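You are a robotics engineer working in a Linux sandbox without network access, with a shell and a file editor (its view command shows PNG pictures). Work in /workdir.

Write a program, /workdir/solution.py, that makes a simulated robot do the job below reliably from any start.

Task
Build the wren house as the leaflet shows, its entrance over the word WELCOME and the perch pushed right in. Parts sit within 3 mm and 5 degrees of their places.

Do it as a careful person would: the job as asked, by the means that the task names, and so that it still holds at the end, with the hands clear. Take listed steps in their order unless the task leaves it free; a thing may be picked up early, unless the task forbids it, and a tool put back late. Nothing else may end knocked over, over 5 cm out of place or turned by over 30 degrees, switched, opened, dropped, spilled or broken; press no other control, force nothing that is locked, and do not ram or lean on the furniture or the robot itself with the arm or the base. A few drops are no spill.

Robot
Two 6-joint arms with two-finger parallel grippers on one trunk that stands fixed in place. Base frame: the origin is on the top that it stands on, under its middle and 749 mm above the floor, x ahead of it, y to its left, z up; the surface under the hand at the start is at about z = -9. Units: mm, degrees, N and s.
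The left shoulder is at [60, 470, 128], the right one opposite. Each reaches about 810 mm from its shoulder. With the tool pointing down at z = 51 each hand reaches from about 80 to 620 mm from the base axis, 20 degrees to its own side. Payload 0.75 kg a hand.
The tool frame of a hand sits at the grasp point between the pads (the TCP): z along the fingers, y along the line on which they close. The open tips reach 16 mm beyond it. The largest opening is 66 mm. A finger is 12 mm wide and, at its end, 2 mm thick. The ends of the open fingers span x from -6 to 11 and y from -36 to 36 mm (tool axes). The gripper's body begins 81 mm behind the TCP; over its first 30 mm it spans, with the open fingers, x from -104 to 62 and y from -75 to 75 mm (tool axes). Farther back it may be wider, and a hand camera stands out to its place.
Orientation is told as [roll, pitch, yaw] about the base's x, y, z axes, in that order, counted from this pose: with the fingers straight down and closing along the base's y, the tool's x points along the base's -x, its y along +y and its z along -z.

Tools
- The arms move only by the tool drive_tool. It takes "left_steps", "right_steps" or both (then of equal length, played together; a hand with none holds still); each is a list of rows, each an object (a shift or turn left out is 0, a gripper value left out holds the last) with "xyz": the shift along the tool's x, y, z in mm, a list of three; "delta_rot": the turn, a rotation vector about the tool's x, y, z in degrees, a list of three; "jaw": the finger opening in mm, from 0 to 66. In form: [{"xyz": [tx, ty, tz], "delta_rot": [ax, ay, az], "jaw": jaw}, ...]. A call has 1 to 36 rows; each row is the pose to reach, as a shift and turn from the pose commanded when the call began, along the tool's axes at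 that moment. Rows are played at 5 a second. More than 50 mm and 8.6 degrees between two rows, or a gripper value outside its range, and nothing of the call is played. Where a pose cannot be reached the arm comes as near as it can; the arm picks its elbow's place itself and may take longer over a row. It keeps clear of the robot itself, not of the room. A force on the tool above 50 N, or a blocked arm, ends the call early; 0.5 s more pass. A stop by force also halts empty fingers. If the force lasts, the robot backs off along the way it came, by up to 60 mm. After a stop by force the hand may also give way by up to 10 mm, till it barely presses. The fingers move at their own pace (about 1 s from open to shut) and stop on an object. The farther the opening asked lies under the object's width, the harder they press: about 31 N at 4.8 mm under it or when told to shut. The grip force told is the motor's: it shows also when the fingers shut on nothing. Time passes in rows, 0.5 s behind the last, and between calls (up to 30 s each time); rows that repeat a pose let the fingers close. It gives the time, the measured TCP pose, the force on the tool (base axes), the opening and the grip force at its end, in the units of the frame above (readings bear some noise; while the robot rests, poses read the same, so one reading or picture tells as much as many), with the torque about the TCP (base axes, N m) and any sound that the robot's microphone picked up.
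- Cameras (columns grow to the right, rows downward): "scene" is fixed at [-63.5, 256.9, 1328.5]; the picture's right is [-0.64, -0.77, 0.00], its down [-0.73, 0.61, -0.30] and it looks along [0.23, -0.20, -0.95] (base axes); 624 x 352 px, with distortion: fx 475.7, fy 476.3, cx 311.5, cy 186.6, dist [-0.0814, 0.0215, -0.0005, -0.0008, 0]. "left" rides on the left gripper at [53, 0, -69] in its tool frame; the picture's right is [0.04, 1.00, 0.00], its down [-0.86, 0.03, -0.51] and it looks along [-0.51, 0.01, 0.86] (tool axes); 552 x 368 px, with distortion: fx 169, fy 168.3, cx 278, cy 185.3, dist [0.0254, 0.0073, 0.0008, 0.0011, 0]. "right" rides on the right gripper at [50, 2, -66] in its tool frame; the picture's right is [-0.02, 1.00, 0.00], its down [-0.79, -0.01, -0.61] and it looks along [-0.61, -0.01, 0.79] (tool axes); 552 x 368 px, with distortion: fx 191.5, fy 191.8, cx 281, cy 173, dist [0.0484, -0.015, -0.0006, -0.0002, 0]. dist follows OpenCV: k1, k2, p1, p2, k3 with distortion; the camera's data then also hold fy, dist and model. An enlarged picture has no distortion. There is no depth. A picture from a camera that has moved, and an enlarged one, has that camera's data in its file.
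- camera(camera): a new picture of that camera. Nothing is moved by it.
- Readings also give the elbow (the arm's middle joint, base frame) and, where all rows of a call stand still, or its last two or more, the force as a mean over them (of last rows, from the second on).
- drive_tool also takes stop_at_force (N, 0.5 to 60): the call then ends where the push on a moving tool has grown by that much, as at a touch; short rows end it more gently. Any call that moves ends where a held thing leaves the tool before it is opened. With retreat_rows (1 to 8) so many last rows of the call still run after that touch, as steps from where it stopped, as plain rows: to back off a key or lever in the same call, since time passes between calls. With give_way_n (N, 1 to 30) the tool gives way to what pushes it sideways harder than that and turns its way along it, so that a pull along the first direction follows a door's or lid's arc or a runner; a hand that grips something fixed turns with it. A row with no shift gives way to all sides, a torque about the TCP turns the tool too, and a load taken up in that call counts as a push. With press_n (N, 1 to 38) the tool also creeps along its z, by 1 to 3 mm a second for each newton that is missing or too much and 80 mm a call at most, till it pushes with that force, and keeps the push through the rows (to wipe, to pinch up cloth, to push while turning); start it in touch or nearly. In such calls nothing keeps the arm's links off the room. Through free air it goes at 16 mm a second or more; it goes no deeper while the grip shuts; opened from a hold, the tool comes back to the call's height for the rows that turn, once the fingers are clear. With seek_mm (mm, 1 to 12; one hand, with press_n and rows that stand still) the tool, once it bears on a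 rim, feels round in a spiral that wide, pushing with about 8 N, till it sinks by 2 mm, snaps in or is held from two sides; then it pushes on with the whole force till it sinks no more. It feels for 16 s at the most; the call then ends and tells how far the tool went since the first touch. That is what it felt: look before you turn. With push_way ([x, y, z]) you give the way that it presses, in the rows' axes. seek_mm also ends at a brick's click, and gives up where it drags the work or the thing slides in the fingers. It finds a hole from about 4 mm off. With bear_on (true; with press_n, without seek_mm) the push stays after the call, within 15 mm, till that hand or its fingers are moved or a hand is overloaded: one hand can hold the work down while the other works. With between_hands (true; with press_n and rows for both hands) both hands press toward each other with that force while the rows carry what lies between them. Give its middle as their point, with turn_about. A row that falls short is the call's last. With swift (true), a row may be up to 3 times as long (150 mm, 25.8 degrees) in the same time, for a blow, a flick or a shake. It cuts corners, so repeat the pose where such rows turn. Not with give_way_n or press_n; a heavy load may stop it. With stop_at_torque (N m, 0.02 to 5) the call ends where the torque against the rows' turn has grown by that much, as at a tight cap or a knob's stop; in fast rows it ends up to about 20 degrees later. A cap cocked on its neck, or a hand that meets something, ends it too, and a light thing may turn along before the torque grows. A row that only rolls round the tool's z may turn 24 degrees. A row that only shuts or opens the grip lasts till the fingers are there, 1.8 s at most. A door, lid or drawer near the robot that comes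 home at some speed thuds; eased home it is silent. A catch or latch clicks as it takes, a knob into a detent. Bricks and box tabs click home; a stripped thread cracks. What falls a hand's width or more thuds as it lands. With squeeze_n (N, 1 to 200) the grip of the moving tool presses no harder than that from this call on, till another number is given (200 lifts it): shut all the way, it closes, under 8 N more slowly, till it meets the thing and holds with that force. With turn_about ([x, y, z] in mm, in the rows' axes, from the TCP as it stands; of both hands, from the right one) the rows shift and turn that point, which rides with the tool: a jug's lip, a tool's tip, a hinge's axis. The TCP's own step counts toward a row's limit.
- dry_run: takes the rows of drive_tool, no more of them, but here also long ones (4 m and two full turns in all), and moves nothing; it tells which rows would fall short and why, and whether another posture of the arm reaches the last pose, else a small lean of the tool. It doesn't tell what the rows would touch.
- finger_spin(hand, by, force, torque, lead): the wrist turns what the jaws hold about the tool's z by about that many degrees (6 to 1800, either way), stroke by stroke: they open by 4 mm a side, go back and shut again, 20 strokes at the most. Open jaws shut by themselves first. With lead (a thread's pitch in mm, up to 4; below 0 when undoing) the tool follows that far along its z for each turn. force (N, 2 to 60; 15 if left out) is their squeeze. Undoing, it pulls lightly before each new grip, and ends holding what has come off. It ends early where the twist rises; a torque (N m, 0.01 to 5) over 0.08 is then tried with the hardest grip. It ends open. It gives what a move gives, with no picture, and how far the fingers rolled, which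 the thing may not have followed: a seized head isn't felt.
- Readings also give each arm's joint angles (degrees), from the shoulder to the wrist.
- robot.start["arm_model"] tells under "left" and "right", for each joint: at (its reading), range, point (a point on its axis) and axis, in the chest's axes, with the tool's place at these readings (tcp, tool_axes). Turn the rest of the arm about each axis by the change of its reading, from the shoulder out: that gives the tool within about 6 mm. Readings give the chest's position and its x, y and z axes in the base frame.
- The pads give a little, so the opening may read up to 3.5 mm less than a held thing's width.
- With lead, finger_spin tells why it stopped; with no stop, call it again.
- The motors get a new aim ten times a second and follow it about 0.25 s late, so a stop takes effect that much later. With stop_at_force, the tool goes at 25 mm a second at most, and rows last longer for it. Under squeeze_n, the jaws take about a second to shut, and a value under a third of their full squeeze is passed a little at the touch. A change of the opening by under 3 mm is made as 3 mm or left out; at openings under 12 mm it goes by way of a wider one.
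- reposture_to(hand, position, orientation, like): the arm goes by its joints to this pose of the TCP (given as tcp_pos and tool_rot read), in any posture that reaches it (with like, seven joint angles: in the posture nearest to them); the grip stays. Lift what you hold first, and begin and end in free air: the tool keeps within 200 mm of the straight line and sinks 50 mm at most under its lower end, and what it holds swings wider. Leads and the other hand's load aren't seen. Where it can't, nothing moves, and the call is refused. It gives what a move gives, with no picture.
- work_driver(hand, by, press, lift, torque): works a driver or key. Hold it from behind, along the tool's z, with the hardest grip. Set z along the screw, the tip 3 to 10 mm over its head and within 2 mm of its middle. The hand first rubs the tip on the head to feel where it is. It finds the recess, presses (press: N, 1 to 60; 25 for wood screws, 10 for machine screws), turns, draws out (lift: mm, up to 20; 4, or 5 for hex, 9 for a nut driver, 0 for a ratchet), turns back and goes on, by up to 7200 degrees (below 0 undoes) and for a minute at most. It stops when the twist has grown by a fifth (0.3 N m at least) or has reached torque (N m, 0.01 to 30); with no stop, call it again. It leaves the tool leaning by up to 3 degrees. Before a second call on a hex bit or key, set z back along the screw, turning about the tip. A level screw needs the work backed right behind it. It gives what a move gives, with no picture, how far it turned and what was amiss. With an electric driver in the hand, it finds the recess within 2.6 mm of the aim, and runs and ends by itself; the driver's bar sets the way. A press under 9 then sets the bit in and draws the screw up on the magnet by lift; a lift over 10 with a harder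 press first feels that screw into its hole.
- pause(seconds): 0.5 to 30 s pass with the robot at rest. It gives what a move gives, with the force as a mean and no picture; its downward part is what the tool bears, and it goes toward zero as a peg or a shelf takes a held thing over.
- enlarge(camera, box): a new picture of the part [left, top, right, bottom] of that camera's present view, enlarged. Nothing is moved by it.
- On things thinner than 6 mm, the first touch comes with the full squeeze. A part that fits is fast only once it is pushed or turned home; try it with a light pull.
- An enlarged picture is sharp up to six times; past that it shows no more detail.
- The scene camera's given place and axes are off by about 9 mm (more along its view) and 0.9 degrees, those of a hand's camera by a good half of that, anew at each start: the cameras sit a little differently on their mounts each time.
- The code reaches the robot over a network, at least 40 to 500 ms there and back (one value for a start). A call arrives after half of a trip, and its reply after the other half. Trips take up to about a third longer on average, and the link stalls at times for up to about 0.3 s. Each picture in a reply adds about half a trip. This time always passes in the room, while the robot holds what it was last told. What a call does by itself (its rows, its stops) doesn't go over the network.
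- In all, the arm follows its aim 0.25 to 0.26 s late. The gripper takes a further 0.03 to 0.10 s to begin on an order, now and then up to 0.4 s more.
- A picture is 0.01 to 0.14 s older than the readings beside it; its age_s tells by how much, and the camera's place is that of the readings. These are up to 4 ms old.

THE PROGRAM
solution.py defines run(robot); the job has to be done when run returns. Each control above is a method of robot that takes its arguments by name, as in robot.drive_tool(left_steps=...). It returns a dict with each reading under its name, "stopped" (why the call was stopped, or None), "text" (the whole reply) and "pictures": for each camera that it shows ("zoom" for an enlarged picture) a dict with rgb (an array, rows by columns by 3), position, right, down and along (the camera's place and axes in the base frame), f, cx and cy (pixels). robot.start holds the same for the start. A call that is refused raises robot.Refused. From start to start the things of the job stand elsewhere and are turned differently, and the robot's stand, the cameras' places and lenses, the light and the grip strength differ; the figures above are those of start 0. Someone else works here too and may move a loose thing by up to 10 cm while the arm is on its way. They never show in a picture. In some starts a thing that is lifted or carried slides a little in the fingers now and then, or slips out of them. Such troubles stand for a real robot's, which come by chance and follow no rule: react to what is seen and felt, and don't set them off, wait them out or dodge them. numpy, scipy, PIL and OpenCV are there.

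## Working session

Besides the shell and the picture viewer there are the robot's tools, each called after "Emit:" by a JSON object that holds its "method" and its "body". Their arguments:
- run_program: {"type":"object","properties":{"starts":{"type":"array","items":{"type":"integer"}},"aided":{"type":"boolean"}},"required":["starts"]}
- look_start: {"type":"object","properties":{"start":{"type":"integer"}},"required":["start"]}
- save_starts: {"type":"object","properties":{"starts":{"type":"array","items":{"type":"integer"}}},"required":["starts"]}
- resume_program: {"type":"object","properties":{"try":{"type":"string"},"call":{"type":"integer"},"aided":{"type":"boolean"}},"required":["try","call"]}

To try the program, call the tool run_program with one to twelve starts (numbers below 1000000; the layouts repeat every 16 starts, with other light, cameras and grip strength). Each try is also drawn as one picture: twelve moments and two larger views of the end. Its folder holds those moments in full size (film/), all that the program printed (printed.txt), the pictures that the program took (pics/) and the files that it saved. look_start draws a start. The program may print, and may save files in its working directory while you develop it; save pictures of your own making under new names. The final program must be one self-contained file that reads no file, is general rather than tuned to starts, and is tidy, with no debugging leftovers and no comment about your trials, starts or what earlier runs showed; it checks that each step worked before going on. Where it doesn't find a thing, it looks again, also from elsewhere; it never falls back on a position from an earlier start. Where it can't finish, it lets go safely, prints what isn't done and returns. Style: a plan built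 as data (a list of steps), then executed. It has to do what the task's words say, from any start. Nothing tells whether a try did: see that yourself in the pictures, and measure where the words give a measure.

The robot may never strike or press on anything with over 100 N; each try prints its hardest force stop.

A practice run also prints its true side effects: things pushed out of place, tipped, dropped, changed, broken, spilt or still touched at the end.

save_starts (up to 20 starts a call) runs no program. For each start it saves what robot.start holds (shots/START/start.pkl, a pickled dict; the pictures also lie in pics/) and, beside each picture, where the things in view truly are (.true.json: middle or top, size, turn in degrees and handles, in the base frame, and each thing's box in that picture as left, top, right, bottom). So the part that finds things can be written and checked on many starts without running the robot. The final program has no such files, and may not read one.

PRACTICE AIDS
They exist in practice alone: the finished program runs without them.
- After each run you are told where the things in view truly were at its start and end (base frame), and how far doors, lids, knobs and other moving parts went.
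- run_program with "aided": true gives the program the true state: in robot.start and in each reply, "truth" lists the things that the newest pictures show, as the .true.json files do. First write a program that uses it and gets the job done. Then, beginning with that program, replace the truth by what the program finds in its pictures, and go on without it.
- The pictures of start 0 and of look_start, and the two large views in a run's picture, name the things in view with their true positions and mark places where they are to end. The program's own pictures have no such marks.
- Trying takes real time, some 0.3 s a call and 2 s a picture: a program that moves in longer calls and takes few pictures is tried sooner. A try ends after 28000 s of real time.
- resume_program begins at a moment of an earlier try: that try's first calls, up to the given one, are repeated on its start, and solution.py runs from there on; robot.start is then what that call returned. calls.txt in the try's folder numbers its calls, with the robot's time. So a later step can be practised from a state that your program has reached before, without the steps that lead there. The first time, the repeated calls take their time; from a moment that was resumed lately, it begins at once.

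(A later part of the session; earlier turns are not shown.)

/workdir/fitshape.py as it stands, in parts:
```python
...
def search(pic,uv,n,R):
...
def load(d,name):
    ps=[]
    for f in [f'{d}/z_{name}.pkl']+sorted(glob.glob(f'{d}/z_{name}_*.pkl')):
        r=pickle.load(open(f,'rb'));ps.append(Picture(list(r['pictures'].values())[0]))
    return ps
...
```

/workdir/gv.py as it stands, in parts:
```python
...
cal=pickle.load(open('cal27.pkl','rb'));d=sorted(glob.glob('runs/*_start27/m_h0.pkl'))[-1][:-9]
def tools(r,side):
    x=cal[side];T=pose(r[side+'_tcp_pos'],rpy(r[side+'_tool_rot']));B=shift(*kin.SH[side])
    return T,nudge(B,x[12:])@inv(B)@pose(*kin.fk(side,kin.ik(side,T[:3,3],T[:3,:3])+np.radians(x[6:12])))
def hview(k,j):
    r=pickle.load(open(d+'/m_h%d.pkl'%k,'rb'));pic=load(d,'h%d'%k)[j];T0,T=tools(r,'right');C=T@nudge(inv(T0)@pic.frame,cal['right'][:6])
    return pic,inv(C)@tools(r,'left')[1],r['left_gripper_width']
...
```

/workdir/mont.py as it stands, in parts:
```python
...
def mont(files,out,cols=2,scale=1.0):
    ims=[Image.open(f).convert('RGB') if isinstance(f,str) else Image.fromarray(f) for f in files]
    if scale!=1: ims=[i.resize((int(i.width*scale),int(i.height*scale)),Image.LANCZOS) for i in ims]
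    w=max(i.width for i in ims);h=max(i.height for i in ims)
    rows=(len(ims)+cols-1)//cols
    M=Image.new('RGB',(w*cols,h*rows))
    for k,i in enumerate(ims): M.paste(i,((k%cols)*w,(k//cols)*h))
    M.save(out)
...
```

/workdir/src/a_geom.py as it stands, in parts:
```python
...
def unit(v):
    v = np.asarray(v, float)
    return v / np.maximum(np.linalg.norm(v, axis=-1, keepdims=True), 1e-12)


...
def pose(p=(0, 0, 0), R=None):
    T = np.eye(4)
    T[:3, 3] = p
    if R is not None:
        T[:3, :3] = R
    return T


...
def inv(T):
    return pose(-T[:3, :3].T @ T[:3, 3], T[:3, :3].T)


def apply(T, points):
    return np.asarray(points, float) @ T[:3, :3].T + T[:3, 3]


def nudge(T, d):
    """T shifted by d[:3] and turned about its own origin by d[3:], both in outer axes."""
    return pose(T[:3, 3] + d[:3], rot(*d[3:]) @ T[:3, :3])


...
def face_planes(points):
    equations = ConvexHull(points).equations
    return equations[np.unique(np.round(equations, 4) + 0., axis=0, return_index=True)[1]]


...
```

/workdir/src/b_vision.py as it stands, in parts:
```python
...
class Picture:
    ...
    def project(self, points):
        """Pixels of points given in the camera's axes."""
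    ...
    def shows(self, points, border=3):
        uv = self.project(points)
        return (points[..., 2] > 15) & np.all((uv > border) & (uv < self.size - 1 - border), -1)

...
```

View /tmp/m.png

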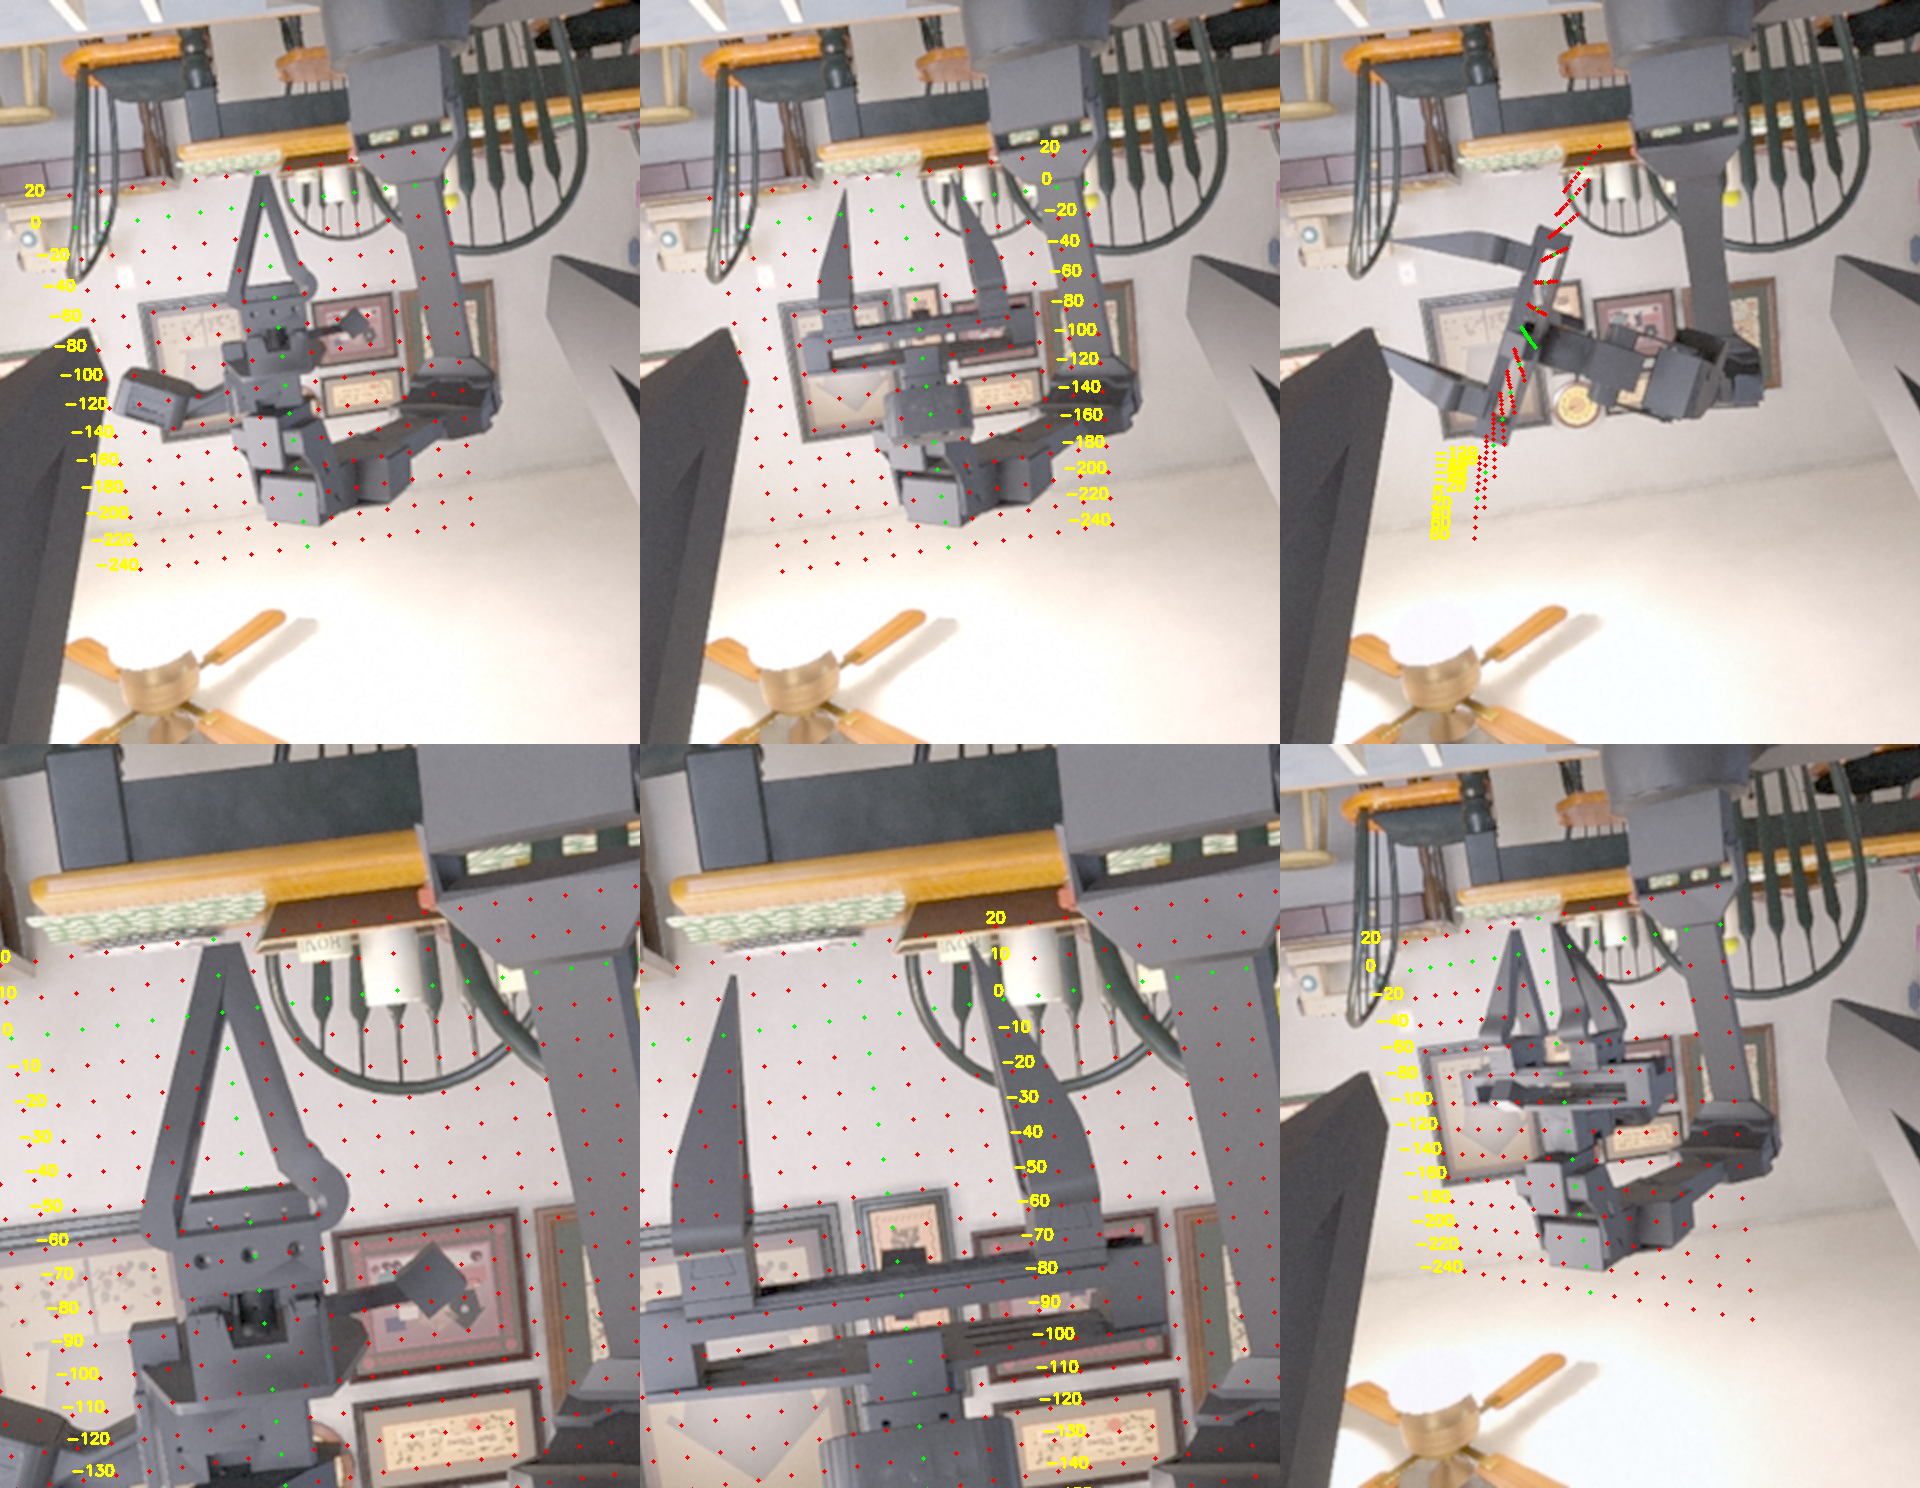

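```bash
cd /workdir
cat > gf.py <<'EOF'
from gv import *
def finger(p,k,jaw):
    # tip x0,x1 ; x0,x1 at z=-32 ; inner y at tip, at -32; thickness tip, at -32; tip z
    pts=[(x,k*(jaw/2+y),z) for z,xs,ys in((p[8],p[0:2],(p[4],p[4]+p[6])),(-32,p[2:4],(p[5],p[5]+p[7]))) for x in xs for y in ys]
    return np.array(pts)
EDG=[(0,1),(2,3),(0,2),(1,3),(0,4),(1,5),(2,6),(3,7)]
obs=[]
for k in range(4):
    r=pickle.load(open(d+'/m_j%d.pkl'%k,'rb'))
    for pic in load(d,'j%d'%k):
        obs.append((pic,inv(nudge(inv(tools(r,'right')[0])@pic.frame,cal['right'][:6])),r['right_gripper_width'],0))
for k in range(4): obs.append(hview(k,2)+(k+1,))
x=np.r_[-1.5,6.5,-15,20,0,0,1.5,17,16,np.zeros(30)];x0=x.copy()
def pts(x,o):
    pic,M,jaw,g=o;M=inv(nudge(inv(M),x[9:15])) if g==0 else M@nudge(pose(),x[9+6*g:15+6*g]);out=[];vis=[];eye=inv(M)[:3,3]
    for k in(-1,1):
        V=finger(x,k,jaw);pl=face_planes(V)
        for a,b in EDG:
            t=np.linspace(.1,.9,4 if b<4 else 25);P=V[a]+np.outer(t,V[b]-V[a]);out.append(np.stack([pic.project(apply(M,P)),pic.project(apply(M,P+.1*unit(V[b]-V[a])))],1))
            on=abs(pl[:,:3]@P[1]+pl[:,3])<1e-2;f=(pl[on,:3]@eye+pl[on,3]>0);vis.append(pic.shows(apply(M,P))&f.any()&((g==0)|~f.all()))
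    return np.vstack(out),np.concatenate(vis)
for R in(12,10,8,6,4,3,3):
    meas=[]
    for o in obs:
        U,vis=pts(x,o);t=unit(U[:,1]-U[:,0]);n=np.c_[-t[:,1],t[:,0]];off,w=search(o[0],U[:,0],n,R);meas.append((U[:,0]+off[:,None]*n,n,w*vis))
    def res(x): return np.r_[np.concatenate([((pts(x,o)[0][:,0]-u)*n).sum(1)*w for o,(u,n,w) in zip(obs,meas)]),(x-x0)*np.r_[[.1]*8,10,[1,1,1,3,3,3]*5]]
    s=least_squares(res,x,loss='cauchy',f_scale=max(.5,R/6),max_nfev=4);x=s.x
print(x,np.median(abs(s.fun[s.fun!=0])))
ims=[]
for o in [obs[i] for i in(0,1,3,5,8,9)]:
    im=(255*(o[0].rgb/255.)**.6).astype(np.uint8);U,vis=pts(x,o)
    for u in U[vis,0]: cv2.circle(im,tuple(np.round(u*16).astype(int)),12,(255,0,0),-1,cv2.LINE_AA,4)
    ims.append(im)
mont(ims,'/tmp/m.png',3,1)
EOF
python3 gf.py
```

```text
[ -2.06   7.67 -14.73  19.37   0.23   3.64   1.28  17.09  16.34   0.12  -0.14  -0.49  -0.2   -0.78   0.21  -0.05   0.02  -0.22   0.07  -0.    -0.49  -0.07  -0.05   0.04  -0.25   0.01  -0.05   0.41
  -0.57  -0.18  -0.01  -0.03   0.15   0.06   0.41   0.21   0.31  -0.03   0.01] 0.682556336954036
```

View /tmp/m.png

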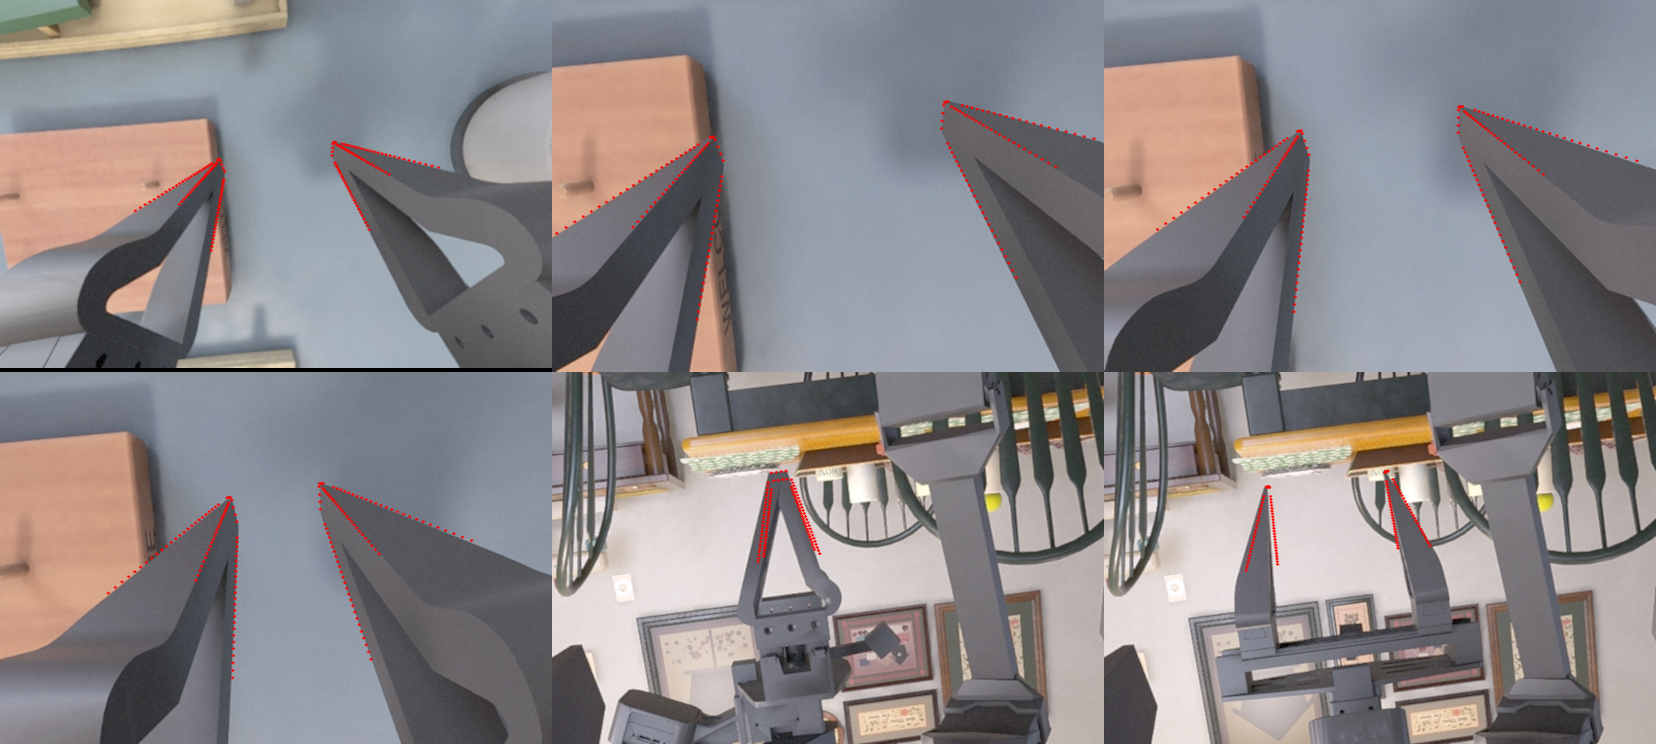

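```bash
cd /workdir && ls && cat src/a_geom.py && cat src/b_vision.py
```

```text
ba2.pkl
cal27.pkl
calfit.py
calfit2.py
camposes.py
fitshape.py
gf.py
gv.py
kin.py
lib0.py
mont.py
pics
pshapes.py
runs
shots
solution.py
src
start0
import numpy as np
import cv2
from scipy.spatial import ConvexHull
from scipy.spatial.transform import Rotation


# ---------------------------------------------------------------- poses

def unit(v):
    v = np.asarray(v, float)
    return v / np.maximum(np.linalg.norm(v, axis=-1, keepdims=True), 1e-12)


def rot(x=0., y=0., z=0.):
    """Rotation matrix of a rotation vector in degrees."""
    return cv2.Rodrigues(np.radians([float(x), float(y), float(z)]))[0]


def rotvec(R):
    return Rotation.from_matrix(R[:3, :3]).as_rotvec(degrees=True)


def pose(p=(0, 0, 0), R=None):
    T = np.eye(4)
    T[:3, 3] = p
    if R is not None:
        T[:3, :3] = R
    return T


def shift(x=0., y=0., z=0.):
    return pose((x, y, z))


def turn(x=0., y=0., z=0.):
    return pose(R=rot(x, y, z))


def inv(T):
    return pose(-T[:3, :3].T @ T[:3, 3], T[:3, :3].T)


def apply(T, points):
    return np.asarray(points, float) @ T[:3, :3].T + T[:3, 3]


def nudge(T, d):
    """T shifted by d[:3] and turned about its own origin by d[3:], both in outer axes."""
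    return pose(T[:3, 3] + d[:3], rot(*d[3:]) @ T[:3, :3])


def delta(A, B):
    """The nudge that takes A to B."""
    return np.r_[B[:3, 3] - A[:3, 3], rotvec(B[:3, :3] @ A[:3, :3].T)]


def apart(A, B):
    d = delta(A, B)
    return np.linalg.norm(d[:3]), np.linalg.norm(d[3:])


def moved(T, v):
    return pose(T[:3, 3] + v, T[:3, :3])


def heading(T):
    return np.degrees(np.arctan2(T[1, 0], T[0, 0]))


def wrap(degrees):
    return (degrees + 180.) % 360. - 180.


# ---------------------------------------------------------------- shapes

def box(x0, x1, y0, y1, z0, z1):
    return np.array([(x, y, z) for x in (x0, x1) for y in (y0, y1) for z in (z0, z1)], float)


def ring(radius, z, sides):
    a = np.arange(sides) * 2 * np.pi / sides
    return np.c_[radius * np.cos(a), radius * np.sin(a), np.full(sides, z)]


def face_planes(points):
    equations = ConvexHull(points).equations
    return equations[np.unique(np.round(equations, 4) + 0., axis=0, return_index=True)[1]]


class Shape:
    """A solid made of convex pieces, with points sampled along all edges that can show in a picture."""

    STEP = 0.5

    def __init__(self, paint, pieces=()):
        self.paint = paint
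        self.pieces = [(np.asarray(p, float), face_planes(p), paint) for p in pieces]
        self.rows = []
        for points, _, _ in self.pieces:
            self.add_piece_edges(points)

    def contains(self, points):
        return np.any([(points @ planes[:, :3].T + planes[:, 3]).max(-1) < 0 for _, planes, _ in self.pieces], 0)

    def add_edge(self, points, tangent, n1, n2, sharp, paint):
        rank = (np.arange(len(points)) * 0.6180339887 + 0.37 * len(self.rows)) % 1
        columns = [np.broadcast_to(c, points.shape) for c in (points, tangent, n1, n2)]
        self.rows.append(np.c_[np.hstack(columns), np.full(len(points), sharp), np.full(len(points), paint), rank])

    def line(self, a, b):
        n = max(1, int(np.linalg.norm(b - a) / self.STEP))
        return a + np.outer((np.arange(n) + 0.5) / n, b - a)

    def add_piece_edges(self, points):
        hull = ConvexHull(points)
        for i, neighbours in enumerate(hull.neighbors):
            for k, j in enumerate(neighbours):
                n1, n2 = hull.equations[i, :3], hull.equations[j, :3]
                if j > i and n1 @ n2 < 0.999:
                    a, b = points[np.delete(hull.simplices[i], k)]
                    along, out = self.line(a, b), unit(n1 + n2)
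                    beside = [along + 0.01 * n - 0.05 * unit(out - n * (out @ n)) for n in (n1, n2)]
                    free = ~self.contains(beside[0]) & ~self.contains(beside[1])
                    self.add_edge(along[free], unit(b - a), n1, n2, n1 @ n2 < 0.8, self.paint)

    def add_circle(self, T, radius, z, n1, n2, paint, sharp=True):
        """A round edge about T's z between two faces whose normals are given as (radial, axial)."""
        out = ring(1., 0., max(12, int(2 * np.pi * radius / self.STEP)))
        R, up = T[:3, :3], np.array([0., 0., 1.])
        normals = [(out * n[0] + up * n[1]) @ R.T for n in (n1, n2)]
        self.add_edge(apply(T, out * radius + up * z), np.cross(up, out) @ R.T, *normals, sharp, paint)

    def add_lathe(self, T, profile, paint, rooted=False, sides=36):
        """A turned solid about T's z; profile lists (radius, z) from foot to head."""
        profile = np.array(profile, float)
        steps = unit(np.diff(profile, axis=0))
        normals = [(0., -1.)] + [(s[1], -s[0]) for s in steps] + [(0., 1.)]
        if rooted:
            normals[0] = normals[1]
        for k, (radius, z) in enumerate(profile):
            sharp = np.dot(normals[k], normals[k + 1]) < 0.3 or (rooted and k == 0)
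            self.add_circle(T, radius, z, normals[k], normals[k + 1], paint, sharp)
        for (r0, z0), (r1, z1), n in zip(profile, profile[1:], normals[1:]):
            if z1 > z0:
                points = apply(T, np.vstack([ring(r0, z0, 10), ring(r1, z1, 10)]))
                self.pieces.append((points, face_planes(points), paint))
                for k, (a, b) in enumerate(zip(apply(T, ring(r0, z0, sides)), apply(T, ring(r1, z1, sides)))):
                    n1, n2 = (T[:3, :3] @ rot(z=(k + h) * 360 / sides) @ (n[0], 0, n[1]) for h in (-0.5, 0.5))
                    self.add_edge(self.line(a, b), unit(b - a), n1, n2, False, paint)

    def done(self):
        rows = np.vstack(self.rows)
        self.points, self.tangents, self.n1, self.n2 = (rows[:, k:k + 3] for k in (0, 3, 6, 9))
        self.sharp, self.paints, self.rank = rows[:, 12] > 0, rows[:, 13].astype(int), rows[:, 14]
        corners = np.vstack([p for p, _, _ in self.pieces])
        self.hull = corners[ConvexHull(corners).vertices]
        self.middle = (corners.min(0) + corners.max(0)) / 2
        self.radius = np.linalg.norm(corners - self.middle, axis=1).max()
        return self


# ---------------------------------------------------------------- pictures

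class Picture:
    """One picture with its lens data; frame is the camera's pose (right, down, along) as the robot tells it."""

    def __init__(self, data):
        self.rgb = np.ascontiguousarray(data["rgb"][..., :3])
        self.size = np.array(self.rgb.shape[1::-1])
        self.f = np.array([data["f"], data.get("fy", data["f"])], float)
        self.centre = np.array([data["cx"], data["cy"]], float) - 0.5
        self.dist = np.array(data.get("dist", np.zeros(5)), float)
        u, _, vt = np.linalg.svd(np.c_[data["right"], data["down"], data["along"]])
        self.frame = pose(data["position"], u @ vt)
        self.tone = np.log(cv2.GaussianBlur(self.rgb.astype(np.float32), (0, 0), 0.7) + 40.)

    def project(self, points):
        """Pixels of points given in the camera's axes."""
        xy = points[..., :2] / np.maximum(points[..., 2:], 1.)
        if self.dist.any():
            k1, k2, p1, p2, k3 = self.dist
            x, y = np.moveaxis(np.clip(xy, -3, 3), -1, 0)
            r2 = np.minimum(x * x + y * y, 4.)
            xy = xy * (1 + r2 * (k1 + r2 * (k2 + r2 * k3)))[..., None] + np.stack(
                [2 * p1 * x * y + p2 * (r2 + 2 * x * x), p1 * (r2 + 2 * y * y) + 2 * p2 * x * y], -1)
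        return xy * self.f + self.centre

    def shows(self, points, border=3):
        uv = self.project(points)
        return (points[..., 2] > 15) & np.all((uv > border) & (uv < self.size - 1 - border), -1)

    def sample(self, image, uv):
        flat = uv.reshape(-1, uv.shape[-2], 2).astype(np.float32)
        values = cv2.remap(image, flat, None, cv2.INTER_LINEAR, borderMode=cv2.BORDER_REPLICATE)
        return values.reshape(uv.shape[:-1] + image.shape[2:])
```

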